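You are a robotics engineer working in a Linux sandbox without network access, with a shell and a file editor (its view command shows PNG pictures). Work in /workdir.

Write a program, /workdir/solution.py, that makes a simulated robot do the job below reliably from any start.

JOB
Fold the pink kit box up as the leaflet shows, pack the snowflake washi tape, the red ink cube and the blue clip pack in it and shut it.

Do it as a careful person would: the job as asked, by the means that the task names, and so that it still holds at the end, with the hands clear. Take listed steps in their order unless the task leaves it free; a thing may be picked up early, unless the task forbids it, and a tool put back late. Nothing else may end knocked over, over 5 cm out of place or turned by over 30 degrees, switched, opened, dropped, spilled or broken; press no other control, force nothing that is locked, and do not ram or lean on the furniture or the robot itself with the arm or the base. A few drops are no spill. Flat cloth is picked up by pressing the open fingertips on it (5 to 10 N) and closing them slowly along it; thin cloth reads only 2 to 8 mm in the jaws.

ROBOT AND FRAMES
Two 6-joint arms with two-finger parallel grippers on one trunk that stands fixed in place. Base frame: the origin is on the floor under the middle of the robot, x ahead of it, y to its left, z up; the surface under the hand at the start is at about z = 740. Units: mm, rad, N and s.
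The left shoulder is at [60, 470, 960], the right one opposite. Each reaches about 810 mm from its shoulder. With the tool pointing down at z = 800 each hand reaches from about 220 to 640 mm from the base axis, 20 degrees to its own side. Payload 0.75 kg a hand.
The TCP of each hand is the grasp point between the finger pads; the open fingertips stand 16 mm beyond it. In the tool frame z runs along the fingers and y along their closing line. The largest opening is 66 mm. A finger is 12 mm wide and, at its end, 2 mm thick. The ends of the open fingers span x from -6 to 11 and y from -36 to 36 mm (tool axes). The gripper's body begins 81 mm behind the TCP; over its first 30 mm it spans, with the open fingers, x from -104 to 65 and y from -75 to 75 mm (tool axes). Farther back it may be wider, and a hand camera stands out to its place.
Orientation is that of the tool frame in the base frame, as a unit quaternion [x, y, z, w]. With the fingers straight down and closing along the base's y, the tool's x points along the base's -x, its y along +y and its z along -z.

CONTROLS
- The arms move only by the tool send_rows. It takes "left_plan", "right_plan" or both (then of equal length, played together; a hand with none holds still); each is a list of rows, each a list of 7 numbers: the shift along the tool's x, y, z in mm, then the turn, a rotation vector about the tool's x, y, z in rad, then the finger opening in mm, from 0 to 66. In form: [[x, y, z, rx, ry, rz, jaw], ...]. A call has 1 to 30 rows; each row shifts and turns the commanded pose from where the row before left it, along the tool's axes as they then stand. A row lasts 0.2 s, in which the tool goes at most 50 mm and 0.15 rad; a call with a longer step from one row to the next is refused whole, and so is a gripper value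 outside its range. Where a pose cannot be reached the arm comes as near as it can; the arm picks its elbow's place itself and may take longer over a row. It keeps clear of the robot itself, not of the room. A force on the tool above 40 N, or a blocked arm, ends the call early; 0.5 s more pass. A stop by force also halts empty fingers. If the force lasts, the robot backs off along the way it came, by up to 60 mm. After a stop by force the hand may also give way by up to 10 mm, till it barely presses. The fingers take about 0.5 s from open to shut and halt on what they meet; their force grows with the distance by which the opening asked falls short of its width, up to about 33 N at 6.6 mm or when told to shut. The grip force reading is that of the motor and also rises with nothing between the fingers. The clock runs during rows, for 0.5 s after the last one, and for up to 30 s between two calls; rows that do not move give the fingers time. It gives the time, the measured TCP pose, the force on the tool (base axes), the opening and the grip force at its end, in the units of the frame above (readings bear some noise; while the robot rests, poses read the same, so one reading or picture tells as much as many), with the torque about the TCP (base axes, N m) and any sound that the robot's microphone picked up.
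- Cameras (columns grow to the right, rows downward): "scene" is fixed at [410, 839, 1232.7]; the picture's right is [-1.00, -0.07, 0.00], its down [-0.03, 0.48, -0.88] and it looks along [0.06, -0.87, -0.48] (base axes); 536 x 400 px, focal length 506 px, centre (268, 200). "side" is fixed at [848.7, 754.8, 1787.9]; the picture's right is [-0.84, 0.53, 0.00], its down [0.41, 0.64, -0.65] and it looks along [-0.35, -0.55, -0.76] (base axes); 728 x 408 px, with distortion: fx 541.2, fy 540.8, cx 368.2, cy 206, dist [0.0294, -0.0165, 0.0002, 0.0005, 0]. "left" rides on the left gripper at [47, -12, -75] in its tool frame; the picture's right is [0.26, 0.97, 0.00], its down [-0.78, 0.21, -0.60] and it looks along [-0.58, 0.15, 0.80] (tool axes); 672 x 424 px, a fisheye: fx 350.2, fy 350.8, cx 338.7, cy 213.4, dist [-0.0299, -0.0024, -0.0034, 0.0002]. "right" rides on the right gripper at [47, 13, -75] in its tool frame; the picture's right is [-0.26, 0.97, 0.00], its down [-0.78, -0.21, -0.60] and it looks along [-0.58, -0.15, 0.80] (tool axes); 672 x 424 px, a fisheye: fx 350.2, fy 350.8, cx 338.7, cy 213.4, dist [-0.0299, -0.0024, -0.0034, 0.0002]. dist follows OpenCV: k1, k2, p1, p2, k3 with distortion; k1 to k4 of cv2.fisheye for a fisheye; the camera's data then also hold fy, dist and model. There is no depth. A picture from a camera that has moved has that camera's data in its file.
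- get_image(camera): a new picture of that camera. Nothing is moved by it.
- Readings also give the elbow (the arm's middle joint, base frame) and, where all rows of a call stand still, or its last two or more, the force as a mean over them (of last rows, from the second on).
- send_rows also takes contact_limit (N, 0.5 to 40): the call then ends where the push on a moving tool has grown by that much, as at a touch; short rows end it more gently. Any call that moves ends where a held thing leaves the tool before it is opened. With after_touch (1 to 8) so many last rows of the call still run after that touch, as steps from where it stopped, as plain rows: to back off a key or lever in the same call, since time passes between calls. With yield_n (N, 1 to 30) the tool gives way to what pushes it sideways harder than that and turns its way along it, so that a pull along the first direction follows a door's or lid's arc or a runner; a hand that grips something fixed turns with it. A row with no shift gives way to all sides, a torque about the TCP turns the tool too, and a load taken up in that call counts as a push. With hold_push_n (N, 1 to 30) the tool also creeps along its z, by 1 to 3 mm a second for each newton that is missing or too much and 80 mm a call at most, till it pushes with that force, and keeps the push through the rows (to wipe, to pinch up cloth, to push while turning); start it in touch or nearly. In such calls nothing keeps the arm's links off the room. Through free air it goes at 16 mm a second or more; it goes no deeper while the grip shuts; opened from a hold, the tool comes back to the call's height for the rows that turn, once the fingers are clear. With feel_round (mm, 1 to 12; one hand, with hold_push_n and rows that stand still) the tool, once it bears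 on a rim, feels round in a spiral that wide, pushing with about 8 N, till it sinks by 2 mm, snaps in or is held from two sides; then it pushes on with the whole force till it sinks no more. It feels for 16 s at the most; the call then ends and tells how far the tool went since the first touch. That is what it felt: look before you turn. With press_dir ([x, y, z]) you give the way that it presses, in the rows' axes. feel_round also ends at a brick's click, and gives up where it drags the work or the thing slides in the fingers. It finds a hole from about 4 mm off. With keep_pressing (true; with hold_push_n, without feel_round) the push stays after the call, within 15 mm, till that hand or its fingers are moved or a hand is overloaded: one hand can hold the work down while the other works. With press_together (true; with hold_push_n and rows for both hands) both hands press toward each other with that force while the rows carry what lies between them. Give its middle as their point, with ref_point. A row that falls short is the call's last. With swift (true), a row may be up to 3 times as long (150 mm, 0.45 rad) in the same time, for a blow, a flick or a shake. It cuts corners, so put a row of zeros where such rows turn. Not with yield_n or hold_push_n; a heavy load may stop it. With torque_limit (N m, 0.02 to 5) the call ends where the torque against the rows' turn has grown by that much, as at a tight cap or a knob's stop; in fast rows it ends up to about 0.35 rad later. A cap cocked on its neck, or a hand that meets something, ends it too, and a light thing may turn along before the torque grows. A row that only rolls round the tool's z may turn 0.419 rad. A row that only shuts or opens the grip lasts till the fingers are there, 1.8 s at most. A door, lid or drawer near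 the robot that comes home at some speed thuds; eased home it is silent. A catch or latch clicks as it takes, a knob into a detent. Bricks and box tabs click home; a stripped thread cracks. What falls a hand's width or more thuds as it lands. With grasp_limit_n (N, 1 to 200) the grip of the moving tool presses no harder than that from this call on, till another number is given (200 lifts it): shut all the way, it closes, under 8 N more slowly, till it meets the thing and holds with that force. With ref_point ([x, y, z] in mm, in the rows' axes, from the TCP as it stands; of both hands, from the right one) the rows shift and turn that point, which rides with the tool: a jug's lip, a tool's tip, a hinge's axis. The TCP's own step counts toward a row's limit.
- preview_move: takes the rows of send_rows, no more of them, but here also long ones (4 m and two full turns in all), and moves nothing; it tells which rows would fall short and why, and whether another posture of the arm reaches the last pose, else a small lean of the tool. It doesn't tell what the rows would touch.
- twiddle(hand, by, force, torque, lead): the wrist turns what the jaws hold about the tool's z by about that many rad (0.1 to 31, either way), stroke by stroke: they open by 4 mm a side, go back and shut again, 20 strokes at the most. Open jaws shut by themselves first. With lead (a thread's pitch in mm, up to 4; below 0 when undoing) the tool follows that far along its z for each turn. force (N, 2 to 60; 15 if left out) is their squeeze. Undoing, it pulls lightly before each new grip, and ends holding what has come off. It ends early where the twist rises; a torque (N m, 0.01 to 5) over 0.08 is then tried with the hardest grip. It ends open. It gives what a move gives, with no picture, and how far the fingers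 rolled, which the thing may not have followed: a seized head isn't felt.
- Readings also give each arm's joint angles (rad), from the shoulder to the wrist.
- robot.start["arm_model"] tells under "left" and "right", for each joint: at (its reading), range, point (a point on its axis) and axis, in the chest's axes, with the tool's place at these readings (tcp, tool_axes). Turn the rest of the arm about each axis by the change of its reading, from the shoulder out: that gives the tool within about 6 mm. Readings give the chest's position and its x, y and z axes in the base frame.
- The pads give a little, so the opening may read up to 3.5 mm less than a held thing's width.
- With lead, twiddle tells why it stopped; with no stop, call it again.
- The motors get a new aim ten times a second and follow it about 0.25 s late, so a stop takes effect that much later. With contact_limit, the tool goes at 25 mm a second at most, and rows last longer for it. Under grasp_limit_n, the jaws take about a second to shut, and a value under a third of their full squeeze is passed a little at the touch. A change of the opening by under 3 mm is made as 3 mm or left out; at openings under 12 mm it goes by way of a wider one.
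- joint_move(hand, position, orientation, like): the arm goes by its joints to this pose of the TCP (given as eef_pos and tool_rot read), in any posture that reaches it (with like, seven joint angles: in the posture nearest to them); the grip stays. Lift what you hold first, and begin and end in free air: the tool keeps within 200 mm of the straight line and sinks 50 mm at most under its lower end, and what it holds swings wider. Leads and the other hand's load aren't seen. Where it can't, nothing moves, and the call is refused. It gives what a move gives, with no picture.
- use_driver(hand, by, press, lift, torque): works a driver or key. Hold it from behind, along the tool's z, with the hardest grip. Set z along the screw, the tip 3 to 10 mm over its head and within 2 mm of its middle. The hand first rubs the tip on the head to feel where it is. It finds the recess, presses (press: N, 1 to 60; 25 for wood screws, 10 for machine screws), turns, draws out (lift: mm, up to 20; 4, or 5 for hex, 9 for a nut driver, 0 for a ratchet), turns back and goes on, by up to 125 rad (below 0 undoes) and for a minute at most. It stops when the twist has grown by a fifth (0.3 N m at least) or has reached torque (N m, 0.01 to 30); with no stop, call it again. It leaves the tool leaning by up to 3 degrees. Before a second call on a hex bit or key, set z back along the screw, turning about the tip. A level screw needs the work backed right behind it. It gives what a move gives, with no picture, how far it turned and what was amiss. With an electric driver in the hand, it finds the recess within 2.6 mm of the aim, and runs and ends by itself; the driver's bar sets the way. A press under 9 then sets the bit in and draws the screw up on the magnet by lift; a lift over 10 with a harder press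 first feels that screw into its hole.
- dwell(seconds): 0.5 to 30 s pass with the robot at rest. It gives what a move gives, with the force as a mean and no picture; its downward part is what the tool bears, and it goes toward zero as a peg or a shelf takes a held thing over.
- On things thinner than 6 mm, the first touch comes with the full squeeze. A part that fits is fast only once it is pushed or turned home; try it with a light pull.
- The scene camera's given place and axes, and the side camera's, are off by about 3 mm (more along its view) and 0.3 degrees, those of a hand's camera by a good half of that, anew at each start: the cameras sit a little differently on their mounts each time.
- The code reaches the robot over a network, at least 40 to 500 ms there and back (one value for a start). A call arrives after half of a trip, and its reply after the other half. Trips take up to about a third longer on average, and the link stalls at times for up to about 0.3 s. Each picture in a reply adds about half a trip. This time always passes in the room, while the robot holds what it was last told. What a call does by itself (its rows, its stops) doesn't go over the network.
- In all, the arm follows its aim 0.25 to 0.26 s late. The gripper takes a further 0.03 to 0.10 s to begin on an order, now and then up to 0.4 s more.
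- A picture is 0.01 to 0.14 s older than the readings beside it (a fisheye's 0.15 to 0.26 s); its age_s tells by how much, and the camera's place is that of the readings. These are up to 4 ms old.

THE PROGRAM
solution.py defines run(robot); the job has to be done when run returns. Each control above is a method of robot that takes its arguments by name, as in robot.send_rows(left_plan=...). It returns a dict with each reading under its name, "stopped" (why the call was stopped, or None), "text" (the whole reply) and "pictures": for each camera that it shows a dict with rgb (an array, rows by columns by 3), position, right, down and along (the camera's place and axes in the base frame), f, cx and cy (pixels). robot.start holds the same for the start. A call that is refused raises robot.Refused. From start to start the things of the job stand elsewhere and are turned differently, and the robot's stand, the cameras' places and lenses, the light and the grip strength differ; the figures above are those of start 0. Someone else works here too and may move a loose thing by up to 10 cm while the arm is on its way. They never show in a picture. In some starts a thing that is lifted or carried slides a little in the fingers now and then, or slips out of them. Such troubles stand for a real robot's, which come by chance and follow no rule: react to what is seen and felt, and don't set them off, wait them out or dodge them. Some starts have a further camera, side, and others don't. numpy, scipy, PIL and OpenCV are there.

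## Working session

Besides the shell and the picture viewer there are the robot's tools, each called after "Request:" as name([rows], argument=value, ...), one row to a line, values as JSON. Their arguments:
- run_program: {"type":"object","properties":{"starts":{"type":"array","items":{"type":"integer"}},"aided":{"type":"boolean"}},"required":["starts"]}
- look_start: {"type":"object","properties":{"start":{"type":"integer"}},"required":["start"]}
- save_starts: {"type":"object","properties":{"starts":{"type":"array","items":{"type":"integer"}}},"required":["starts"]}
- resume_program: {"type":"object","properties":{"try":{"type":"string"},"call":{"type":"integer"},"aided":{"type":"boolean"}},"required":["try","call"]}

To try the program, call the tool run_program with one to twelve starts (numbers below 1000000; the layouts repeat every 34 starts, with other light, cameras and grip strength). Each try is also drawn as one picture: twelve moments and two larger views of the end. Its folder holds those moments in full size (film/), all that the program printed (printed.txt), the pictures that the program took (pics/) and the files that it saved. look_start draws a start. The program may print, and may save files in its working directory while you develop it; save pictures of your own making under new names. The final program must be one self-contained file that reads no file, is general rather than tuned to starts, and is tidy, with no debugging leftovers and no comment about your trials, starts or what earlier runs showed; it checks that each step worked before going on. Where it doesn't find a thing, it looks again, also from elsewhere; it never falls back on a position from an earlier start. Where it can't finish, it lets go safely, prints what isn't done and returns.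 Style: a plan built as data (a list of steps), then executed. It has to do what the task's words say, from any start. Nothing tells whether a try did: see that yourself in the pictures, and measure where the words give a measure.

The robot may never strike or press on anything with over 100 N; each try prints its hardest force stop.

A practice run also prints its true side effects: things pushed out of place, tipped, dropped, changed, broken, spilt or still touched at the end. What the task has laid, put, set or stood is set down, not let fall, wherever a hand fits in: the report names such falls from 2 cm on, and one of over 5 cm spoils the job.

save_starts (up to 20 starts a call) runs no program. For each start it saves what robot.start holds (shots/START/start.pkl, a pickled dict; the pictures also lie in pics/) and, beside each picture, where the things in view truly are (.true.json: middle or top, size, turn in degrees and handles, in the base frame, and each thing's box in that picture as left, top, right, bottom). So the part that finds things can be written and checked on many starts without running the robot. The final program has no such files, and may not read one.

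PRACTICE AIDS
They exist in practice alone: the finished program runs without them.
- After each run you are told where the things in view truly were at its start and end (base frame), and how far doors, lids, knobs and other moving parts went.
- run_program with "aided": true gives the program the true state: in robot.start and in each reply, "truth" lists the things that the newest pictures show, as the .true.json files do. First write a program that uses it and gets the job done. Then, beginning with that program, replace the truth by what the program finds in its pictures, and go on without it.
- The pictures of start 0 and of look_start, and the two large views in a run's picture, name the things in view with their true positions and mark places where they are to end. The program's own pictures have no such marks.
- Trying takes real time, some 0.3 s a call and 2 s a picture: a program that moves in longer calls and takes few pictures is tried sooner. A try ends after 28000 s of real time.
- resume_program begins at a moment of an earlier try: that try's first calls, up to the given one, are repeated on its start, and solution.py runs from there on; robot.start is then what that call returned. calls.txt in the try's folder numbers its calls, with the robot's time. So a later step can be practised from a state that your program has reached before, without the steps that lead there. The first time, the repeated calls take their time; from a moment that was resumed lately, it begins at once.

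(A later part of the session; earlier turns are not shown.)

```bash
cd /workdir; cat src/c_see.py src/d_move.py
```

```text
# ---------------------------------------------------------------- Pictures

class View:
    """One picture with its camera, whose place and axes can be corrected."""

    def __init__(self, camera, picture):
        self.camera, self.data = camera, picture
        self.rgb = np.asarray(picture["rgb"], np.uint8)
        axes = np.column_stack([picture[k] for k in ("right", "down", "along")])
        self.given = np.array(picture["position"], float), Rotation.from_matrix(axes).as_matrix()
        self.eye, self.axes = self.given
        self.focal = np.array([picture["f"], picture.get("fy", picture["f"])], float)
        self.centre = np.array([picture["cx"], picture["cy"]], float)
        self.smooth = cv2.GaussianBlur(self.rgb.astype(np.float32), (0, 0), 0.7)
        r, g, b = self.smooth.transpose(2, 0, 1)
        self.pink = r + 0.7 * b - 1.7 * g
        self.bright = np.maximum(r, g)
        hue = self.pink / (r + 25)
        neutral = np.median(np.r_[hue[(hue < 0.1) & (g > 110)], 0.0])
        self.hue = hue - np.clip(neutral + 0.1, 0.06, 0.17)
        dark = (self.bright < 75) & (self.hue < 0.12) | (self.bright < 45)
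        dark = cv2.morphologyEx(dark.astype(np.uint8), cv2.MORPH_OPEN, np.ones((7, 7), np.uint8))
        self.hidden = cv2.dilate(dark, np.ones((7, 7), np.uint8)).astype(np.float32)
        self.card = ((self.hue > 0) & (g > 0.4 * r) & (r > 0.9 * b)).astype(np.float32)

    def project(self, points):
        c = (np.asarray(points, float) - self.eye) @ self.axes
        k = self.data.get("dist")
        if self.data.get("model") == "fisheye":
            r = np.hypot(c[..., 0], c[..., 1]) + 1e-9
            a = np.arctan2(r, c[..., 2])
            bent = a * np.polyval([*k[::-1], 1], np.minimum(a * a, 1.7))
            return c[..., :2] * (bent / r)[..., None] * self.focal + self.centre
        xy = c[..., :2] / np.maximum(c[..., 2:], 1.0)
        if k is not None:
            x, y = np.clip(xy[..., 0], -1, 1), np.clip(xy[..., 1], -1, 1)
            r2 = x * x + y * y
            xy = xy * np.polyval([k[4], k[1], k[0], 1], r2)[..., None] + np.stack(
                [2 * k[2] * x * y + k[3] * (r2 + 2 * x * x), k[2] * (r2 + 2 * y * y) + 2 * k[3] * x * y], -1)
        return xy * self.focal + self.centre

    def sample(self, layer, pixels, outside=0.0):
        pixels = np.clip(pixels, -1e4, 1e4).astype(np.float32)
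        return cv2.remap(layer, pixels[..., 0], pixels[..., 1], cv2.INTER_LINEAR, borderValue=outside)

    def cross_lines(self, points, along, across, span):
        """Lines of pixels across edges, and how far each edge moves on its line as its point moves."""
        uv = self.project(points)
        tangent = unit(self.project(points + along) - uv)
        normal = np.c_[tangent[:, 1], -tangent[:, 0]]
        normal *= np.sign((normal * (self.project(points + across) - uv)).sum(1))[:, None]
        gradient = np.stack([((self.project(points + 0.1 * e) - uv) * normal).sum(1) * 10 for e in np.eye(3)], 1)
        return uv[:, None] + normal[:, None] * np.arange(-span - 2, span + 3)[:, None], gradient

    def card_edges(self, frames, span):
        """Finds the card's edges near where they are expected: the outline points' numbers and places, the
        misses in pixels, their gradients, and how many points were in plain view."""
        index, points, along, across = visible_edges(frames, self.eye)
        if not len(index):
            return index, points, np.zeros(0), points, 0
        lines, gradient = self.cross_lines(points, along, across, span)
        pink, clear = self.sample(self.pink, lines), self.sample(self.hidden, lines, 1.0) == 0
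        usable = clear[:, 2:-2] & (self.sample(self.hue, lines)[:, :-4] > 0)
        miss, strength = steepest_drop(pink, usable / (np.maximum(pink[:, 1:-3], 0) + 25))
        found = strength > 0.17
        return index[found], points[found], miss[found], gradient[found], int(clear[:, span + 2].sum())

    def silhouette(self, frames):
        mask = np.zeros(self.card.shape, np.uint8)
        for i, (R, t) in enumerate(frames.values()):
            outline = self.project(EDGE_POINT[EDGE_PANEL == i] @ R.T + t)
            cv2.fillPoly(mask, [np.clip(outline, -4000, 4000).round().astype(np.int32)], 1)
        return mask

    def agreement(self, frames):
        """Pink pixels that the box would cover, less the others that it would cover."""
        return float((self.silhouette(frames) * (1 - self.hidden) * (2 * self.card - 1)).sum())


def steepest_drop(profiles, weight):
    """Where each profile drops most, preferring its middle: pixels from the middle, and the weighted drop."""
    drop = profiles[:, :-2] - profiles[:, 2:]
    span = drop.shape[1] // 2 - 1
    steps = np.arange(-span, span + 1)
    score = drop[:, 1:-1] * weight * np.exp(-0.5 * (steps / span) ** 2)
    rows, best = np.arange(len(score)), score.argmax(1)
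    a, b, c = (drop[rows, best + i] for i in range(3))
    return steps[best] + np.clip(0.5 * (a - c) / np.minimum(a - 2 * b + c, -1e-6), -1, 1), score[rows, best]


def table_grid(step):
    x, y = np.meshgrid(np.arange(60, 860, step), np.arange(-560, 760, step), indexing="ij")
    return np.stack([x, y, np.full(x.shape, TABLE + CARD)], -1)


def search_box(views, angles, near):
    """The place on the whole table where the box, folded to these angles, best covers the pink in the views."""
    step, half = 4, 75
    grid = table_grid(step)
    maps = []
    for view in views:
        pixels = view.project(grid)
        seen = (1 - view.sample(view.hidden, pixels, 1.0)) * (2 * view.sample(view.card, pixels) - 1)
        maps.append(np.pad(seen, half))
    best = (-np.inf, None)
    for yaw in np.radians(np.arange(-180, 180, 5)):
        frames, score = panel_frames((*near, yaw), angles), 0
        for view, seen in zip(views, maps):
            shadow = np.zeros((2 * half + 1,) * 2, np.float32)
            for name, (R, t) in frames.items():
                rays = np.insert(np.array(PANELS[name][3], float), 2, 0, 1) @ R.T + t - view.eye
                cast = view.eye + rays * ((TABLE + CARD - view.eye[2]) / np.minimum(rays[:, 2:], -20))
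                cv2.fillPoly(shadow, [((cast[:, :2] - near) / step + half).round()[:, ::-1].astype(np.int32)], 1)
            score = score + cv2.matchTemplate(seen, shadow, cv2.TM_CCORR)
        i, j = np.unravel_index(score.argmax(), score.shape)
        best = max(best, (score[i, j] * step ** 2, (*grid[i, j, :2], yaw)))
    return best


# ---------------------------------------------------------------- What is known of the box and the arms

OFFSETS = {"left": slice(0, 6), "right": slice(12, 18)}
MOUNT = {"left": slice(6, 12), "right": slice(18, 24)}
PLACE, FOLDS, JITTER = slice(24, 27), slice(27, 41), slice(41, 47)
ARM_DOUBT = np.r_[np.radians([2.5, 1, 1, 4, 1.5, 4]), [2.0] * 3, np.radians([0.2] * 3)]
FINGER_EDGES = [((0.5, 16.0), (8.0, 16.0), (0, 1)), ((-1.1, 14.5), (-4.5, -4.0), (-1, 0))]


class Belief:
    """A Kalman filter over the joints' offsets, the hand cameras' mounts, the box's place and its folds."""

    def __init__(self, mounts):
        self.mounts = mounts
        self.x = np.zeros(FOLDS.stop)
        self.P = np.diag(np.r_[ARM_DOUBT, ARM_DOUBT, 10, 10, 0.1, [0.3] * len(HINGES)] ** 2)

    @property
    def place(self):
        return self.x[PLACE].copy()

    @property
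    def angles(self):
        return dict(zip(HINGES, self.x[FOLDS]))

    def frames(self, x=None):
        x = self.x if x is None else x
        return panel_frames(x[PLACE], dict(zip(HINGES, x[FOLDS])))

    def reset(self, i, value, doubt):
        self.x[i] = value
        self.P[i, :] = self.P[:, i] = 0
        self.P[i, i] = doubt ** 2

    def expect_place(self, place, doubt):
        for i, (value, sd) in enumerate(zip(place, (doubt, doubt, doubt / 120))):
            self.reset(PLACE.start + i, value, sd)

    def expect_fold(self, name, angle, doubt):
        self.reset(FOLDS.start + HINGES.index(name), angle, doubt)

    def aim(self, view, x=None):
        """Corrects the view's camera, and gives its shift and turn for each element of the state."""
        x = np.r_[self.x, np.zeros(6)] if x is None else x
        twist = np.zeros((6, len(x)))
        twist[:, JITTER] = np.eye(6)
        eye, axes = view.given
        if view.camera in HANDS:
            hand = view.camera
            shift, held = self.mounts[hand]
            R = axes @ held.T
            q = inverse(hand, eye - R @ shift, R) + x[OFFSETS[hand]]
            p, R = forward(hand, q)
            eye, axes = p + R @ (shift + x[MOUNT[hand]][:3]), R @ turn(x[MOUNT[hand]][3:]) @ held
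            twist[:, OFFSETS[hand]] = jacobian(hand, q, eye)
            twist[:, MOUNT[hand]] = np.kron(np.eye(2), R)
        view.eye, view.axes = eye + x[JITTER][:3], turn(x[JITTER][3:]) @ axes
        return twist

    def measure_mount(self, view, opening):
        """Corrects a hand camera's mount by where its picture shows the fingers."""
        hand = view.camera
        ends = [(np.array([a[0], s * opening / 2, a[1]]), np.array([b[0], s * opening / 2, b[1]]), [n[0], 0, n[1]])
                for a, b, n in FINGER_EDGES for s in (-1, 1)]
        points = np.concatenate([np.linspace(a, b, 8) for a, b, _ in ends]) - TIPS
        along = np.repeat([unit(b - a) for a, b, _ in ends], 8, 0)
        across = np.repeat([n for _, _, n in ends], 8, 0)
        shift, view.axes = self.mounts[hand]
        prior, error = np.eye(3) / 4, np.zeros(3)
        for span in (22, 14, 8, 4, 4):
            view.eye = shift + error
            lines, gradient = view.cross_lines(points, along, across, span)
            bright = view.sample(view.bright, lines)
            miss, strength = steepest_drop(-bright, bright[:, :-4] < 100)
            weight = (strength > 12) / (1 + (4 * miss / span) ** 2) / 8
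            information = gradient.T @ (gradient * weight[:, None]) + prior
            error += np.linalg.solve(information, -gradient.T @ (weight * miss) - prior @ error)
        seen = ((strength > 12) & (abs(miss) < 1.5)).reshape(4, 8).mean(1).min() > 0.6
        if seen:
            for i in range(3):
                self.reset(MOUNT[hand].start + i, error[i], 0.5)
        return seen

    def fit(self, view, start, spans):
        """Fits the state to the card's edges in a view: the state, its information, and how many of the
        points in plain view lie on an edge, of how many."""
        jitter = (0.8, 0.15) if view.camera in HANDS else (4.0, 0.35)
        prior = np.zeros((JITTER.stop,) * 2)
        prior[:FOLDS.stop, :FOLDS.stop] = np.linalg.inv(self.P)
        prior[JITTER, JITTER] = np.diag(np.repeat([jitter[0], np.radians(jitter[1])], 3) ** -2.0)
        mean, x = np.r_[self.x, np.zeros(6)], np.r_[start, np.zeros(6)]
        for span in spans:
            twist, frames = self.aim(view, x), self.frames(x)
            index, points, miss, gradient, clear = view.card_edges(frames, span)
            J = -np.c_[gradient, np.cross(points - view.eye, gradient)] @ twist
            J[:, PLACE] = np.c_[gradient[:, :2], np.cross(points - frames["base"][1], gradient)[:, 2]]
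            for k, name in enumerate(HINGES):
                (R, t), (_, hinge, outward, _) = frames[name], PANELS[name]
                motion = np.cross(R @ [outward[1], -outward[0], 0], points - R @ [*hinge, 0] - t)
                J[:, FOLDS.start + k] = np.radians((motion * gradient).sum(1)) * MOVED_BY[EDGE_PANEL[index], k]
            scale, change = max(0.8, span / 4), np.zeros(len(x))
            for _ in range(4):
                weight = 0.15 / (scale ** 2 + (miss - J @ change) ** 2)
                information = prior + J.T @ (J * weight[:, None])
                change = np.linalg.solve(information, J.T @ (weight * miss) + prior @ (mean - x))
            x = x + change
        return x, information, int((abs(miss) < 1.5).sum()), clear

    def update(self, view, guesses=({},)):
        """Takes in a view, starting from the best of some guesses at folds; tells whether the box fitted."""
        if view.camera in HANDS:
            drift = np.arange(len(self.x))[OFFSETS[view.camera]]
            self.P[drift, drift] += np.radians([0.06, 0.04, 0.04, 0.1, 0.1, 0.1]) ** 2
        before, fits = (self.x.copy(), self.P.copy()), []
        for guess in guesses:
            self.x, self.P = before[0].copy(), before[1].copy()
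            for name, angle in guess.items():
                self.expect_fold(name, angle, 12.0)
            x, information, good, clear = self.fit(view, self.x, (48, 40, 32, 24, 18, 12, 8, 5, 4, 3))
            self.aim(view, x)
            fits.append((view.agreement(self.frames(x)) + 60 * (2 * good - clear), x, information, good, clear))
        _, x, information, good, clear = max(fits, key=lambda fit: fit[0])
        self.quality = good, clear
        if good < max(25, 0.6 * clear):
            self.x, self.P = before
            self.aim(view)
            return False
        self.x, self.P = x[:FOLDS.stop], np.linalg.inv(information)[:FOLDS.stop, :FOLDS.stop]
        self.aim(view, x)
        return True
# ---------------------------------------------------------------- Moving the arms

ROW_TIME = 0.2
STIFFNESS = np.array([75.0, 270, 260, 52, 120, 24])
# How far each joint rests behind its command: by its load, by friction, by friction that grows with the load, and else.
LAG = np.array([[0, 48, 36, 50, 50, 0], [4.5, 2.5, 3, 2, 2.5, 4.5], [0, 22, 17, 15, 15, 0], [0] * 6]).T / 1000
LAG_DOUBT = np.array([[0, 15, 20, 60, 60, 0], [2, 2, 2, 1.5, 1.5, 2], [0, 8, 8, 0, 0, 0], [2] * 6]).T / 1000


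class Trouble(Exception):
    """A step did not go as planned."""


@dataclass
class Way:
    """A pose of the point between the fingertips, the opening asked, and a push that the hand makes at a point."""
    p: np.ndarray
    R: np.ndarray
    jaw: float = WIDE
    push: np.ndarray = field(default_factory=lambda: np.zeros(3))
    lever: np.ndarray = field(default_factory=lambda: np.zeros(3))

    def moved(self, shift, **changes):
        return replace(self, **{"p": self.p + shift, "push": np.zeros(3), **changes})

    def toward(self, other, share):
        mix = lambda a, b: a + (b - a) * share
        return Way(mix(self.p, other.p), self.R @ turn(rotvec(self.R.T @ other.R) * share), mix(self.jaw, other.jaw),
                   mix(self.push, other.push), mix(self.lever, other.lever))


def strain(hand, ways):
    """How far a run of poses goes beyond the joints' comfortable ranges (below 0 if it stays within them)."""
    q = np.array([inverse(hand, way.p, way.R) for way in ways])
    jumps = abs(np.diff(q, axis=0)).max(initial=0) - 2.5
    return max((JOINT_LOW - q).max(), (q - JOINT_HIGH).max(), jumps)


def swing(hand, start, end, ease):
    """Ways one row apart along a straight line of the joints, if asked easing off at its end."""
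    a, b = inverse(hand, start.p, start.R), inverse(hand, end.p, end.R)
    poses = [forward(hand, q) for q in np.linspace(a, b, 13)]
    n = int(np.ceil(12 * max(max(np.linalg.norm(p1 - p0) / 40, np.linalg.norm(rotvec(R0.T @ R1)) / 0.135)
                             for (p0, R0), (p1, R1) in zip(poses, poses[1:])) - 0.01))
    shares = np.r_[np.arange(1, n), n - 0.4, n - 0.1, n] / n if ease and n else np.arange(1, n + 1) / n
    return [Way(*forward(hand, a + (b - a) * share), end.jaw) for share in shares] or [end] * ease


class Arm:
    """Turns poses into rows, allowing for the joints' offsets, sag, friction and give."""

    def __init__(self, hand, belief, reply):
        self.hand, self.belief = hand, belief
        self.lag = LAG.copy()
        self.lag_doubt = np.array([np.diag(d ** 2) for d in LAG_DOUBT])
        self.sense = np.zeros(6)
        self.read(reply)
        self.start_from_reading()

    def read(self, reply):
        self.q = np.delete(reply[f"{self.hand}_joint angles"], 2)
        self.force = np.array(reply[f"{self.hand}_wrist_force"])
        self.opening = reply[f"{self.hand}_opening"]
        self.tcp = np.array(reply[f"{self.hand}_eef_pos"]), Rotation.from_quat(reply[f"{self.hand}_tool_rot"]).as_matrix()

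    def start_from_reading(self):
        self.command, self.q_aim, self.q_command = self.tcp, self.q.copy(), self.q.copy()
        self.aim = Way(*self.pose, float(np.clip(self.opening, 0, WIDE)))

    @property
    def offsets(self):
        return self.belief.x[OFFSETS[self.hand]]

    @property
    def pose(self):
        return forward(self.hand, self.q + self.offsets)

    def lag_terms(self):
        p, R = forward(self.hand, self.q_aim)
        load = jacobian(self.hand, self.q_aim, p - 166 * R[:, 2])[2] / 1000
        return np.c_[load, self.sense, self.sense * abs(load), np.ones(6)]

    def give(self, way, q):
        return jacobian(self.hand, q, way.p + way.lever)[:3].T @ way.push / 1000 / STIFFNESS

    def rows_to(self, way):
        q = inverse(self.hand, way.p, way.R)
        give = self.give(way, q)
        change = q - self.offsets - self.q_aim + 0.3 * (give - self.give(self.aim, q))
        self.sense = np.clip(self.sense + change / 0.002, -1, 1)
        self.aim, self.q_aim = way, q - self.offsets
        self.q_command = self.q_aim + (self.lag * self.lag_terms()).sum(1) + give
        p, R = forward(self.hand, self.q_command)
        (p0, R0), self.command = self.command, (p - R @ TIPS, R)
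        shift, spin = self.command[0] - p0, rotvec(R0.T @ R)
        n = int(max(np.linalg.norm(shift) / 48, np.linalg.norm(spin) / 0.147)) + 1
        jaw = float(np.clip(way.jaw, 0, WIDE))
        return [[*((R0 @ turn(spin * i / n)).T @ shift / n).tolist(), *(spin / n).tolist(), jaw] for i in range(n)]

    def landing(self, way):
        """Ways that bring the hand onto a surface with every joint moving the way that it will have to push."""
        q = inverse(self.hand, way.p, way.R)
        give = self.give(way, q)
        back = give * 4 / np.linalg.norm(jacobian(self.hand, q, way.p)[:3] @ give)
        return [Way(*forward(self.hand, q - back * k), way.jaw) for k in (1, 0.5, 0)] + [way]

    def line(self, ways, speed):
        """Ways one row apart along straight lines through the given ones."""
        steps, last = [], self.aim
        for way in ways:
            n = 1 + int(max(np.linalg.norm(way.p - last.p) / (speed * ROW_TIME),
                            np.linalg.norm(rotvec(last.R.T @ way.R)) / min(0.13, speed * ROW_TIME / 110),
                            np.linalg.norm(way.push - last.push) / 4.5, abs(way.jaw - last.jaw) / 23))
            steps += [last.toward(way, (i + 1) / n) for i in range(n)]
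            last = way
        return steps

    def learn(self):
        """Learns from how far the joints have come to rest off their command in free air."""
        expected = self.q + (self.lag * self.lag_terms()).sum(1)
        if abs(self.q_command - expected).max() > 0.04:
            print('   re-anchor', (self.q_command - expected) * 1000)
            p, R = forward(self.hand, expected)
            self.command, self.q_command = (p - R @ TIPS, R), expected
            return
        for j, terms in enumerate(self.lag_terms()):
            if abs(self.sense[j]) > 0.9:
                P, miss = self.lag_doubt[j] + np.diag([0, 0, 0, 0.001 ** 2]), self.q_command[j] - expected[j]
                gain = P @ terms / (terms @ P @ terms + 0.002 ** 2 + (miss / 4) ** 2)
                self.lag[j] += gain * miss
                self.lag_doubt[j] = P - np.outer(gain, terms @ P)


class Body:
    """The robot: both arms, and what their cameras have shown."""

    def __init__(self, robot):
        self.robot, start = robot, robot.start
        mounts = {}
        for hand in HANDS:
            eye, axes = View(hand, start["pictures"][hand]).given
            R = Rotation.from_quat(start[f"{hand}_tool_rot"]).as_matrix()
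            mounts[hand] = R.T @ (eye - start[f"{hand}_eef_pos"]) - TIPS, R.T @ axes
        self.belief = Belief(mounts)
        self.arms = {hand: Arm(hand, self.belief, start) for hand in HANDS}
        self.fixed_cameras = [camera for camera in start["pictures"] if camera not in HANDS]
        self.mount_known = {hand: self.belief.measure_mount(View(hand, start["pictures"][hand]), arm.opening)
                            for hand, arm in self.arms.items()}
        self.heard = ""

    def take(self, reply):
        self.heard += reply["text"]
        for arm in self.arms.values():
            arm.read(reply)

    def play(self, steps, free=False, **options):
        """Sends one or both hands through ways that are one row apart."""
        plans = {hand: [row for way in ways for row in self.arms[hand].rows_to(way)] for hand, ways in steps.items()}
        length = max(map(len, plans.values()))
        for rows in plans.values():
            rows += [[0.0] * 6 + rows[-1][6:]] * (length - len(rows))
        for i in range(0, length, 30):
            reply = self.robot.send_rows(**{f"{hand}_plan": rows[i:i + 30] for hand, rows in plans.items()}, **options)
            self.take(reply)
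            if reply["stopped"]:
                for hand in plans:
                    self.arms[hand].start_from_reading()
                raise Trouble(f"the move was stopped: {reply['stopped']}")
        for hand in plans if free else ():
            self.arms[hand].learn()

    def move(self, hand, *ways, speed=120, **options):
        self.play({hand: self.arms[hand].line(ways, speed)}, **options)

    def jump(self, hand, way):
        """Goes by the robot's own joint move, which also makes the commanded pose known."""
        arm = self.arms[hand]
        q = inverse(hand, way.p, way.R) - arm.offsets
        p, R = forward(hand, q)
        self.take(self.robot.joint_move(hand=hand, position=(p - R @ TIPS).tolist(), like=np.insert(q, 2, 0).tolist(),
                                        orientation=Rotation.from_matrix(R).as_quat().tolist()))
        arm.command, arm.q_aim, arm.q_command = (p - R @ TIPS, R), q, q
        arm.aim, arm.sense = replace(way, jaw=arm.aim.jaw), np.zeros(6)

    def wait(self, seconds):
        self.take(self.robot.dwell(seconds=seconds))

    def picture(self, camera):
        view = View(camera, self.robot.get_image(camera=camera)["pictures"][camera])
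        if camera in HANDS and not self.mount_known[camera] and self.arms[camera].opening > 55:
            self.mount_known[camera] = self.belief.measure_mount(view, self.arms[camera].opening)
        self.belief.aim(view)
        return view

    def look(self, camera, guesses=({},)):
        return self.belief.update(self.picture(camera), guesses)
```

```bash
cd /workdir; cat src/e_room.py src/f_skills.py; cat harness.py x3.py x4.py build.sh
```

```text
# ---------------------------------------------------------------- Keeping clear

DOWN = tool_axes(-UP, np.array([0.0, 1.0, 0.0]))
PARKED = {"left": Way(np.array([300.0, 400.0, 990.0]), DOWN), "right": Way(np.array([300.0, -400.0, 990.0]), DOWN)}
OTHER = {"left": "right", "right": "left"}
STAND_EDGE, STAND_TOP, TABLE_EDGE, FAR_EDGE, FREE_DEPTH, BOARD_LINE = 188.0, 838.0, 240.0, 570.0, 600.0, -180.0

# The gripper's rail, wrist and camera brackets: from and to along x, half their width, from and to behind the tips.
HAND_BLOCKS = np.array([(-30, 18, 75, 97, 121), (-40, 32, 36, 97, 250), (-108, -30, 22, 91, 156), (20, 55, 22, 80, 105)])
BLOCK_POINTS = np.array([(x, y, -d) for low, high, half, near, far in HAND_BLOCKS
                         for x in np.linspace(low, high, 3) for y in np.linspace(-half, half, 2 + half // 15)
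                         for d in np.linspace(near, far, 2 + (far - near) // 40)])
FINGER_POINTS = np.array([(x, y, -d) for d in (0, 15, 30, 48, 75) for y in (0, min(27, 1.5 + 0.51 * d))
                          for x in (max(-33, -5 - 0.54 * d), min(24, 5 + 0.37 * d))])


def hand_points(way):
    finger = FINGER_POINTS + [0, way.jaw / 2, 0]
    return np.vstack([BLOCK_POINTS, finger, finger * [1, -1, 1]]) @ way.R.T + way.p


def hand_distance(way, points):
    """How near the gripper comes to some points; below 0 if one lies inside it."""
    x, y, z = ((points - way.p) @ way.R).T
    depth, y = -z, abs(y)
    back = y - way.jaw / 2
    parts = [[z, -back, 0.89 * (back - 1.5 - 0.51 * depth), back - 27, depth - 100,
              0.94 * (x - 5 - 0.37 * depth), 0.88 * (-x - 5 - 0.54 * depth), x - 24, -x - 33]]
    parts += [[low - x, x - high, y - half, near - depth, depth - far] for low, high, half, near, far in HAND_BLOCKS]
    return min(np.max(part, 0).min(initial=99) for part in parts)


def raised_card(frames, but=None):
    """Outline points of the panels that stand off the table, leaving out one panel and all that hangs on it."""
    points = np.concatenate([EDGE_POINT[EDGE_PANEL == i] @ R.T + t for i, (name, (R, t)) in enumerate(frames.items())
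                             if but not in lineage(name)])
    return points[points[:, 2] > TABLE + 12]


def room(hand, ways, card, others=()):
    """The least room, in mm to spare, that a hand has along some poses: to the joints' limits, the table, the
    robot's stand, points of card and the other hand in some poses."""
    spare = min(30.0, -100 * strain(hand, ways))
    theirs = np.concatenate([hand_points(way) for way in others] or [np.zeros((0, 3))])
    for way in ways if spare > 0 else ():
        points = hand_points(way)
        x, z = points[:, 0], points[:, 2]
        spare = min(spare, z[:len(BLOCK_POINTS)].min() - TABLE - 12, np.maximum(x - STAND_EDGE, z - STAND_TOP).min() - 4,
                    FREE_DEPTH - x.max(), 2 * hand_distance(way, card) - 6, hand_distance(way, theirs) - 12)
    return spare - 100 * (strain(hand, ways) > 0)


def leaning(azimuth, lean, roll):
    """The tool pointing down, leant toward a side and turned about itself; all in degrees."""
    return turn(np.radians(lean) * np.array([-sin(azimuth), cos(azimuth), 0])) @ rz(np.radians(roll)) @ DOWN


def attitudes(leans, step=30):
    return [(lean, leaning(azimuth, lean, roll)) for lean in leans for azimuth in range(0, 360 if lean else 1, step)
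            for roll in range(0, 360, step)]


def touching(point, R, push):
    """Shut fingertips that press on a level surface."""
    return Way(point + UP * (5 * abs(R[2, 0]) + 1.5 * abs(R[2, 1])), R, 0.0, np.asarray(push, float))
# ---------------------------------------------------------------- Ways about a crease

@dataclass
class Crease:
    """Places and hand poses about a crease. Angles count from the flat panel, as the fold's do; with back, the
    panel stays put and the rest of the box turns about it."""
    name: str
    back: bool = False
    along: float = 0.0
    flip: int = 1
    pitch: float = 76.0
    gap: float = 40.0
    tilt: float = 0.0

    def placed(self, frames):
        parent, hinge, outward, _ = PANELS[self.name]
        R, t = frames[parent]
        self.out, self.up = R @ [*outward, 0] * (-1 if self.back else 1), R[:, 2]
        self.origin = t + R @ [*hinge, 0] + np.cross(self.out, self.up) * self.along
        return self

    def ray(self, angle):
        return self.out * cos(angle) + self.up * sin(angle)

    def point(self, radius, angle, outside=CARD / 2):
        return self.origin + radius * self.ray(angle) + outside * self.ray(angle - 90)

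    def finger(self, point, push=np.zeros(3), pitch=None, gap=None):
        """The open hand astride the crease, with its outer fingertip at a point and its fingers at a pitch."""
        pitch, gap = self.pitch if pitch is None else pitch, self.gap if gap is None else gap
        lever = gap / 2 * self.ray(pitch - 90)
        R = tool_axes(-self.ray(pitch), self.flip * self.ray(pitch - 90)) @ ry(np.radians(self.tilt))
        return Way(point - lever + 5 * abs(sin(self.tilt)) * self.ray(pitch), R, gap, push, lever)

    def beside(self, length):
        return self.finger(self.point(length + 8, 0), -2 * UP)

    def against(self, length, force):
        return [self.finger(self.point(length, 0), -2 * UP - share * force * self.out) for share in (0.2, 1)]

    def lifting(self, length, force, last):
        """The fingertip pushes on the edge of a flat panel and takes it up by friction."""
        arcs = np.cumsum(np.minimum(np.arange(1, 99), 5.0))
        angles = np.degrees(arcs / length)
        return [self.finger(self.point(length, a), 120 / length * self.ray(a + 90) - force * self.ray(a))
                for a in angles[angles < last]]

    def sweeping(self, length, force, first, last):
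        """The finger carries the edge of a raised panel up on its pad, then pushes the panel over with its tip."""
        ways, start = [], min(13.0, length * sin(first))
        slow = np.arange(np.degrees(np.arcsin(start / length)), 45, np.degrees(1.8 / length))
        for a in np.r_[slow, np.arange(45, last - 3, np.degrees(5 / length)), last]:
            point = self.point(length, a) - np.interp(a, (25, 55), (start, 13)) * self.ray(max(a, self.pitch))
            push = np.interp(a, (0, 90), (50, 150)) / length * self.ray(a + 90) - np.interp(a, (35, 60), (force, 0)) * self.ray(a)
            ways.append(self.finger(point, push))
        return ways


# Where to press on a flat panel to tow the blank, and how little the blank then swings round (a radius of gyration).
TOW_SPOTS = {"base": (0, 0, 600), "inner wall": (0, -142, 280), "lid": (0, 175, 400),
             "left front ear": (-100, -90, 135), "right front ear": (100, -90, 135),
             "left lid wing": (-92, 188, 150), "right lid wing": (92, 188, 150)}


def towed(place, spot, shifts):
    """The blank's places along the way when it is towed at a spot by each of some shifts."""
    point, arm = complex(*spot[:2]), complex(spot[0], spot[1] - 40)
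    start, yaw = complex(*place[:2]) + point * np.exp(1j * place[2]), np.full(len(shifts), place[2])
    places = []
    for share in np.linspace(0.1, 1, 10):
        yaw = yaw + (np.conj(arm * np.exp(1j * yaw)) * shifts / 10).imag / (abs(arm) ** 2 + spot[2] ** 2)
        centre = start + share * shifts - point * np.exp(1j * yaw)
        places.append(np.c_[centre.real, centre.imag, yaw])
    return np.array(places)


# ---------------------------------------------------------------- Skills

class Worker(Body):
    """What the hands can do with the box."""

    def at(self, x, y, z):
        return np.array([*self.belief.place[:2], TABLE]) + self.along(x, y, z)

    def along(self, x, y, z):
        return rz(self.belief.place[2]) @ [x, y, z]

    def card(self, but=None):
        return raised_card(self.belief.frames(), but)

    def go(self, hand, way):
        """Takes a hand through free air, by a detour if the straight way has no room."""
        arm, card, others = self.arms[hand], self.card(), [self.arms[OTHER[hand]].aim]
        start, parked = arm.aim, replace(PARKED[hand], jaw=way.jaw)
        lifted = lambda w, z: w.moved(UP * max(0.0, TABLE + z - w.p[2]))
        routes = [[way]] + [[lifted(start, z), lifted(way, z), way] for z in (90, 160, 240)]
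        routes += [[lifted(start, z), parked, lifted(way, z), way] for z in (90, 160, 240)]
        best = (-np.inf, [])
        for route in routes:
            steps = [step for a, b in zip([start] + route, route) for step in swing(hand, a, b, b is way)]
            inner = [step for step in steps if min(np.linalg.norm(step.p - w.p) for w in (start, way)) > 15] or steps
            low = min(step.p[2] for step in steps) - min(start.p[2], way.p[2], TABLE + 45) + 5
            best = max(best, (min(room(hand, inner, card, others), low, 3), steps), key=lambda pair: pair[0])
            if best[0] >= 3:
                break
        if best[0] < 0: print('   go: tight', best[0])
        self.play({hand: best[1]}, free=True)

    def touch_down(self, hand, way):
        steps = self.arms[hand].landing(way)
        self.go(hand, steps[0].moved(25 * UP))
        self.move(hand, steps[0], speed=60, free=True)
        self.move(hand, *steps[1:], speed=20)

    def rise(self, hand, height=60):
        way = self.arms[hand].aim
        self.move(hand, way.moved(0), way.moved(8 * UP), way.moved(height * UP - 3 * UP), way.moved(height * UP), free=True)

    def together(self, hand, *ways, speed=120, **options):
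        """Moves a hand while the other, which holds the card down, bears against most of its push."""
        steps, hold = self.arms[hand].line(ways, speed), self.arms[OTHER[hand]].aim
        bearing = [replace(hold, push=hold.push * UP - 0.65 * step.push * [1, 1, 0]) for step in steps]
        self.play({hand: steps, OTHER[hand]: bearing}, **options)

    def best_hold(self, hand, spots, force, card, others):
        """The place and attitude in which a hand can hold the card down with most room, and that room."""
        ways = [(touching(spot, R, -force * UP), lean) for spot in spots for lean, R in attitudes((0, 15, 30, 42))]
        return max(((room(hand, [way], card, others) - lean / 20, way) for way, lean in ways), key=lambda pair: pair[0])

    def view_from(self, hand, target, attitude):
        return Way(target + attitude @ [70.0, 0, -140], attitude)

    def calibrate(self, hand, target):
        """Looks at the box in three attitudes that differ, which shows the offsets of the arm's joints."""
        toward = np.degrees(np.arctan2(*(SHOULDER[hand] - target)[1::-1]))
        for side, lean, roll in ((0, 10, 0), (70, 25, 70), (-70, 25, -70)):
            ways = [self.view_from(hand, target, leaning(toward + side * k, lean + more, toward + 180 + roll * j))
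                    for more in (0, 15) for k in (1, 0.5) for j in (1, 0.5)]
            ways = [way for way in ways if room(hand, [way], self.card(), [self.arms[OTHER[hand]].aim]) > 3]
            if ways:
                self.go(hand, ways[0])
                self.look(hand)

    def drag(self, hand, start, end, force):
        """Presses shut fingertips on something flat and slides it along the table."""
        card, others = self.card(), [self.arms[OTHER[hand]].aim]
        paths = [(lean, [touching(p, R, -force * UP) for p in np.linspace(start, end, 4)])
                 for lean, R in attitudes((0, 15, 30, 42))]
        spare, path = max(((room(hand, path, card, others) - lean / 4, path) for lean, path in paths), key=lambda pair: pair[0])
        if spare < -10:
            raise Trouble("there is no room to slide it")
        pull, last = force * (0.5 * unit(end - start) - UP), replace(path[-1], p=path[-1].p + 6 * unit(end - start))
        self.touch_down(hand, path[0])
        self.move(hand, replace(path[0], push=pull), replace(last, push=pull), last, speed=60)
        self.rise(hand)

    def survey(self, hand, target, guesses=({},)):
        """Looks at a part of the box with a hand's camera, from the roomiest side."""
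        card, others, now = self.card(), [self.arms[OTHER[hand]].aim], self.arms[hand].aim
        ways = [(self.view_from(hand, target, R), lean) for lean, R in attitudes((0, 20, 40), 45)]
        score = lambda way, lean: min(room(hand, [way], card, others), 12) - lean / 10 - np.linalg.norm(rotvec(now.R.T @ way.R))
        self.go(hand, max(ways, key=lambda pair: score(*pair))[0])
        return self.look(hand, guesses)

    def plan_tow(self, goal):
        """The hand, the spot and the shift that bring the box nearest to a goal, and where it will then be."""
        place, frames, plans = self.belief.place, self.belief.frames(), []
        points = np.concatenate([EDGE_POINT[EDGE_PANEL == i][::5] @ R.T + t for i, (R, t) in enumerate(frames.values())])
        outline = (points[:, 0] + 1j * points[:, 1] - complex(*place[:2])) * np.exp(-1j * place[2])
        far = max(FAR_EDGE, points[:, 0].max() + 8)
        grid = np.linspace(-1, 1, 41) * abs(np.linspace(-1, 1, 41)) * 260
        shifts = (grid[:, None] + 1j * grid).ravel()
        for name, spot in TOW_SPOTS.items():
            start = frames[name][0] @ [*spot[:2], CARD / 2] + frames[name][1]
            if frames[name][0][2, 2] < cos(6) or start[2] > TABLE + 9 or start[0] < TABLE_EDGE:
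                continue
            places = towed(place, spot, shifts)
            swept = (places[..., 0] + 1j * places[..., 1])[1::4, :, None] + np.exp(1j * places[1::4, :, 2:]) * outline
            miss = np.hypot(np.linalg.norm(places[-1, :, :2] - goal[:2], axis=1), 500 * wrap(places[-1, :, 2] - goal[2]))
            beyond = np.max([swept.real - far, STAND_EDGE + 4 - swept.real, BOARD_LINE + 8 - swept.imag], 0).max((0, 2))
            ends = start + np.c_[shifts.real, shifts.imag, 0 * miss]
            for hand in HANDS:
                reach = np.maximum(*(np.linalg.norm((p - SHOULDER[hand])[..., :2], axis=-1) for p in (start, ends)))
                cost = miss + 20 * np.maximum(beyond, 0) + 20 * np.maximum(reach - 660, 0) + reach / 50
                cost += 20 * np.maximum(TABLE_EDGE + 10 - ends[:, 0], 0)
                i = cost.argmin()
                plans.append((cost[i], hand, start, ends[i], places[-1, i]))
        return min(plans, key=lambda plan: plan[0])[1:]

    def bring_box(self, x, y, yaw):
        """Slides the box to a place."""
        goal = np.array([x, y, np.radians(yaw)])
        for _ in range(12):
            miss = self.belief.place - goal
            if np.hypot(*miss[:2]) < 14 and abs(wrap(miss[2])) < np.radians(5):
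                return
            hand, start, end, place = self.plan_tow(goal)
            self.go(OTHER[hand], PARKED[OTHER[hand]])
            self.drag(hand, start, end, 12)
            self.belief.expect_place(place, 8 + np.linalg.norm(end - start) / 10)
            self.look(self.fixed_cameras[0])
            self.survey(hand, 0.5 * end + 0.5 * self.at(0, 0, 0))
        raise Trouble("the box would not slide to its place")

    def plan_pair(self, crease, ways, reaches, frames, swept=np.zeros((0, 3))):
        """The room, the hand and its attitude for work at a crease, and how the other hand holds the card down."""
        card, plans = raised_card(frames, None if crease.back else crease.name), []
        creases = [replace(crease, flip=flip, tilt=tilt).placed(frames) for flip in (1, -1) for tilt in (-38, -22, 0, 22, 38)]
        options = [(room(hand, ways(c), card) - abs(c.tilt) / 8, hand, c) for hand in HANDS for c in creases]
        for spare, hand, c in sorted(options, key=lambda option: -option[0])[:4]:
            if spare > -10:
                spots = [c.point(reach, 180) for reach in reaches]
                rest, hold = self.best_hold(OTHER[hand], spots, 20, np.vstack([card, swept]), ways(c))
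                plans.append((min(spare, rest), hand, c, hold))
        return max(plans, key=lambda plan: plan[0], default=(-99, None, None, None))

    def take_up(self, plan, length):
        """Brings the hands to work at a crease: one holds the card down, the other waits over the panel's edge."""
        spare, hand, crease, hold = plan
        print('   plan', round(spare), hand, crease, hold and hold.R[:, 2])
        if spare < -8:
            raise Trouble("there is no room for both hands")
        holder = OTHER[hand]
        self.go(holder, PARKED[holder])
        self.go(hand, crease.beside(length).moved(90 * UP))
        self.touch_down(holder, hold)
        self.look(hand)
        return hand, crease.placed(self.belief.frames())

    def plan_prime(self, side, frames):
        crease = Crease(side, back=True).placed(frames)
        points = np.concatenate([EDGE_POINT[EDGE_PANEL == i][::2] @ R.T + t for i, (R, t) in enumerate(frames.values())])
        points = points[(points - crease.origin) @ crease.out > 20] - crease.origin
        swept = points @ turn(np.cross(crease.out, UP) * np.radians(40)).T + crease.origin
        ways = lambda c: [c.beside(200), c.beside(200).moved(90 * UP)] + c.lifting(200, 0, 40)[::-7]
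        return self.plan_pair(crease, ways, (20,), frames, swept)

    def prime(self, side):
        """Starts a side's fold: it is held flat while the rest of the blank is tilted up by its far edge."""
        opposite = self.belief.angles[side.replace(side[:-5], OTHER[side[:-5]])]
        length, force = 153 + 47.3 * cos(min(opposite, 16)), 7 if opposite < 4 else 3.5
        hand, crease = self.take_up(self.plan_prime(side, self.belief.frames()), length)
        arm = self.arms[hand]
        self.touch_down(hand, crease.beside(length))
        self.together(hand, *crease.against(length, force), speed=20)
        crease.origin += crease.out * np.clip((arm.pose[0] - arm.aim.p) @ crease.out, -6, 6)
        lift = crease.lifting(length, force, 40)
        self.together(hand, *lift)
        self.together(hand, *lift[:len(lift) // 3:-2])
        self.together(hand, arm.aim.moved(10 * crease.out), arm.aim.moved(10 * crease.out + 40 * UP))
        self.move(OTHER[hand], self.arms[OTHER[hand]].aim.moved(0), self.arms[OTHER[hand]].aim.moved(12 * UP), speed=20)
        self.rise(OTHER[hand])
        self.go(hand, crease.beside(length).moved(90 * UP))
        self.belief.expect_place(self.belief.place, 4)
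        self.belief.expect_fold(side, 15, 10)
        self.look(hand, [{side: a} for a in (3, 20)])

    def plan_fold(self, name, length, last, reaches, frames):
        ways = lambda c: [c.beside(length), c.beside(length).moved(90 * UP)] + c.sweeping(length, 0, 40, last)[::-5]
        return self.plan_pair(Crease(name), ways, reaches, frames)

    def fold_up(self, name, length, last, seconds, reaches):
        """Sweeps a panel that stands a little off the table over to an angle and holds it there for a while."""
        hand, crease = self.take_up(self.plan_fold(name, length, last, reaches, self.belief.frames()), length)
        angle = self.belief.angles[name]
        sweep = crease.sweeping(length, 7, angle, last)
        self.touch_down(hand, crease.beside(length))
        self.together(hand, *crease.against(length * cos(min(angle, 16)), 7), speed=20)
        self.together(hand, *sweep)
        self.wait(seconds)
        back = [way.moved(0) for way in sweep[::-3] if (way.p - crease.origin) @ crease.out < -crease.gap / 2 + 12]
        self.together(hand, *back, back[-1].moved(12 * crease.out + 10 * UP), back[-1].moved(12 * crease.out + 70 * UP))
        self.together(hand, crease.beside(length).moved(90 * UP))
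        self.look(hand, [{name: a} for a in (5, 25, 50, 80, 105)])
        self.rise(OTHER[hand])

# ================= dev harness
import pickle,os
np.set_printoptions(precision=1,suppress=True,linewidth=200)
def _short(n): return 'flap' if n=='lid flap' else 'lid' if n=='lid' else ''.join(w[0] for w in n.split())
LAST={}
class Spy:
    def __init__(s,robot,n=0): s.r=robot;s.start=robot.start;s.Refused=robot.Refused;s.n=n;s.T={};s.t=0;s.note(robot.start)
    def note(s,r):
        s.t=r.get('t',s.t);s.last=r
        for t in r.get('truth',[]): s.T[t['name'].replace('pink kit box ','')]=t
    def __getattr__(s,name):
        f=getattr(s.r,name)
        def g(**k):
            s.n+=1;r=f(**k);s.note(r)
            extra=[l for l in r['text'].split('\n') if not l.startswith(('left_','right_','t:','chest','truth'))and l.strip()]
            if name!='get_image' and (r['stopped'] or any(w in ' '.join(extra) for w in('short','sound','click','commanded','heard'))): print('   !',s.n,' | '.join(extra)[:330])
            return r
        return g
def show(body,tag,hand=None):
    s=body.robot;b=s.T.get('pink kit box');B=body.belief;o=f"{s.n} {tag}"
    if b: o+=f" {b['centre'][0]:.0f},{b['centre'][1]:.0f},{b['yaw']:.0f} "+(f"z{b['centre'][2]-741:.0f} t{b['tilt']} " if b['centre'][2]>742.5 else '')+' '.join(f"{_short(n)}={t['now']:.0f}" for n,t in s.T.items() if 'now' in t and abs(t['now']-LAST.get(n,0))>0.9)
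    LAST.update({n:t['now'] for n,t in s.T.items() if 'now' in t and abs(t['now']-LAST.get(n,0))>0.9})
    if hand:
        a=body.arms[hand];R=rz(B.place[2]);f=lambda v:','.join(f'{x:.0f}' for x in v);o+=f" |@{f(R.T@(a.pose[0]-[*B.place[:2],740]))} e {f(R.T@(a.pose[0]-a.aim.p))} F {f(R.T@a.force)} o{a.opening}"
    print(o)
def overlay(v,frames,span=4):
    im=v.rgb.copy();i,p,_,_=visible_edges(frames,v.eye)
    for u in v.project(p):
        if abs(u).max()<2000: cv2.circle(im,tuple((u*8).astype(int)),7,(0,0,255),-1,cv2.LINE_AA,3)
    i,p,m,g,n=v.card_edges(frames,span)
    for u,mm in zip(v.project(p),m): cv2.circle(im,tuple((u*8).astype(int)),8,(0,200,0) if abs(mm)<1.5 else (255,120,0),-1,cv2.LINE_AA,3)
    return im
_update=Belief.update;SPY=[None]
def _upd(B,view,guesses=({},)):
    pre=(B.x.copy(),B.P.copy());ok=_update(B,view,guesses);s=SPY[0];n=s.n
    pickle.dump(dict(camera=view.camera,pic=view.data,x=pre[0],P=pre[1],mounts=B.mounts,guesses=guesses,T=dict(s.T)),open(f'look_{n:03d}.pkl','wb'))
    cv2.imwrite(f'ov_{n:03d}_{view.camera}.jpg',overlay(view,B.frames())[...,::-1])
    bad=' '.join(f"{_short(k)}={a:.0f}"+(f"/{s.T[k]['now']:.0f}" if k in s.T else '') for k,a in B.angles.items() if (abs(a-s.T[k]['now'])>3.5 if k in s.T else abs(a)>3))
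    print(f"   look {n} {view.camera} {'ok' if ok else 'FAIL'} {B.quality} {B.place*[1,1,57.3]} {bad}");return ok
Belief.update=_upd
def save(body,tag,extra=None):
    A={h:{k:(vars(v) if k=='aim' else v) for k,v in vars(a).items() if k!='belief'} for h,a in body.arms.items()}
    rest={k:v for k,v in vars(body).items() if k not in('robot','belief','arms')}
    pickle.dump(dict(B=vars(body.belief),A=A,rest=rest,n=body.robot.n,T=body.robot.T,extra=extra),open(f'ck_{tag}.pkl','wb'));print(f'== {tag} call {body.robot.n} t {body.robot.t:.0f}')
def begin(robot,cls,ck=None):
    if not ck:
        SPY[0]=Spy(robot);return cls(SPY[0])
    d=pickle.load(open(ck,'rb'));b=cls.__new__(cls);vars(b).update(d['rest']);SPY[0]=b.robot=Spy(robot,d['n']);b.robot.T={**d['T'],**b.robot.T}
    b.belief=Belief.__new__(Belief);vars(b.belief).update(d['B']);b.arms={}
    for h,v in d['A'].items():
        a=b.arms[h]=Arm.__new__(Arm);vars(a).update(v);a.aim=Way(**v['aim']);a.belief=b.belief
    return b

_take=Body.take;JL=[]
def _tk(b,reply):
    _take(b,reply)
    for h,a in b.arms.items(): JL.append((b.robot.n,h,a.q_command.copy(),a.q.copy(),a.sense.copy(),a.force.copy(),reply[h+'_wrist_torque'],a.aim.push.copy(),a.lag.copy()))
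    pickle.dump(JL,open('joints.pkl','wb'))
Body.take=_tk
def rot(b,h):
    a=b.arms[h];print('      grip',b.robot.last[h+'_finger_force'],'rot',rz(b.belief.place[2]).T@np.degrees(rotvec(a.pose[1]@a.aim.R.T)))

import sys as _sys
_play=Body.play;AUTO=[True];QUIET={'touch_down','drag'}
def _pl(b,steps,free=False,**o):
    f=_sys._getframe(1)
    while f.f_code.co_name in('move','play','_pl','together','rise'): f=f.f_back
    try: _play(b,steps,free,**o)
    finally:
        if AUTO[0] and not free and f.f_code.co_name=='inch':
            a=b.arms[list(steps)[0]];T=b.robot.T;n=max((n for n in T if 'now' in T[n]),key=lambda n:abs(T[n]['now']-LAST.get(n,0)));print(f"{T[n]['now']:.0f}/{a.pose[0][2]-740:.0f}",end=' ')
        elif AUTO[0] and not free and f.f_code.co_name not in QUIET: show(b,f"{f.f_code.co_name[:9]}:{f.f_lineno} {list(steps)[0][0]}",list(steps)[0])
Body.play=_pl
FORCES=[10,15,6,10,15,6]
def truth_board(b):
    g=b.robot.T['goods board'];c=np.array([*g['centre'][:2],748.]);R=rz(np.radians(g['yaw']))
    p=min([c+R@[s*45,0,0] for s in(1,-1)],key=lambda p:p[1]);top=c[1]+60*abs(R[1,0])+120*abs(R[1,1])
    b.drag('right',p,p+[0,-200-top,0],15)
def run(robot):
    b=begin(robot,Worker);B=b.belief;AUTO[0]=False
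    B.expect_place(search_box([View(c,robot.start['pictures'][c]) for c in b.fixed_cameras],B.angles,np.array([400,180.]))[1],8)
    for h in('right','left'): b.jump(h,PARKED[h])
    b.calibrate('right',b.at(0,-50,0));truth_board(b);b.go('right',PARKED['right'])
    b.calibrate('left',b.at(0,0,0))
    b.bring_box(435,60,0);save(b,'s1')
    for h in HANDS: print(b.arms[h].lag.T*1000)
    AUTO[0]=True
    b.fold_up('left side',47.3,140,8,0,(90,110,125));save(b,'a')
def run(robot):
    b=begin(robot,Worker,'/workdir/runs/029_start29/ck_s1.pkl');B=b.belief;T=b.robot.T
    b.bring_box(360,50,8);b.prime('left side');save(b,'p1')
    b.bring_box(434,50,5);b.prime('right side');save(b,'p2')
    b.fold_up('left side',47.3,144,8,(90,110,125));save(b,'a')
    b.bring_box(355,50,5)
    b.fold_up('right side',47.3,144,8,(90,110,125));save(b,'b')
#!/bin/bash
cd /workdir; python - "$@" <<'P'
import sys,glob
parts=[open(f).read().rstrip()+'\n' for f in sorted(glob.glob('src/*.py'))]
s='\n\n'.join(parts)+''.join('\n'+open(f).read() for f in sys.argv[1:])
open('solution.py','w').write(s);compile(s,'solution.py','exec');print(len(s.split('\n')),'lines')
P
```

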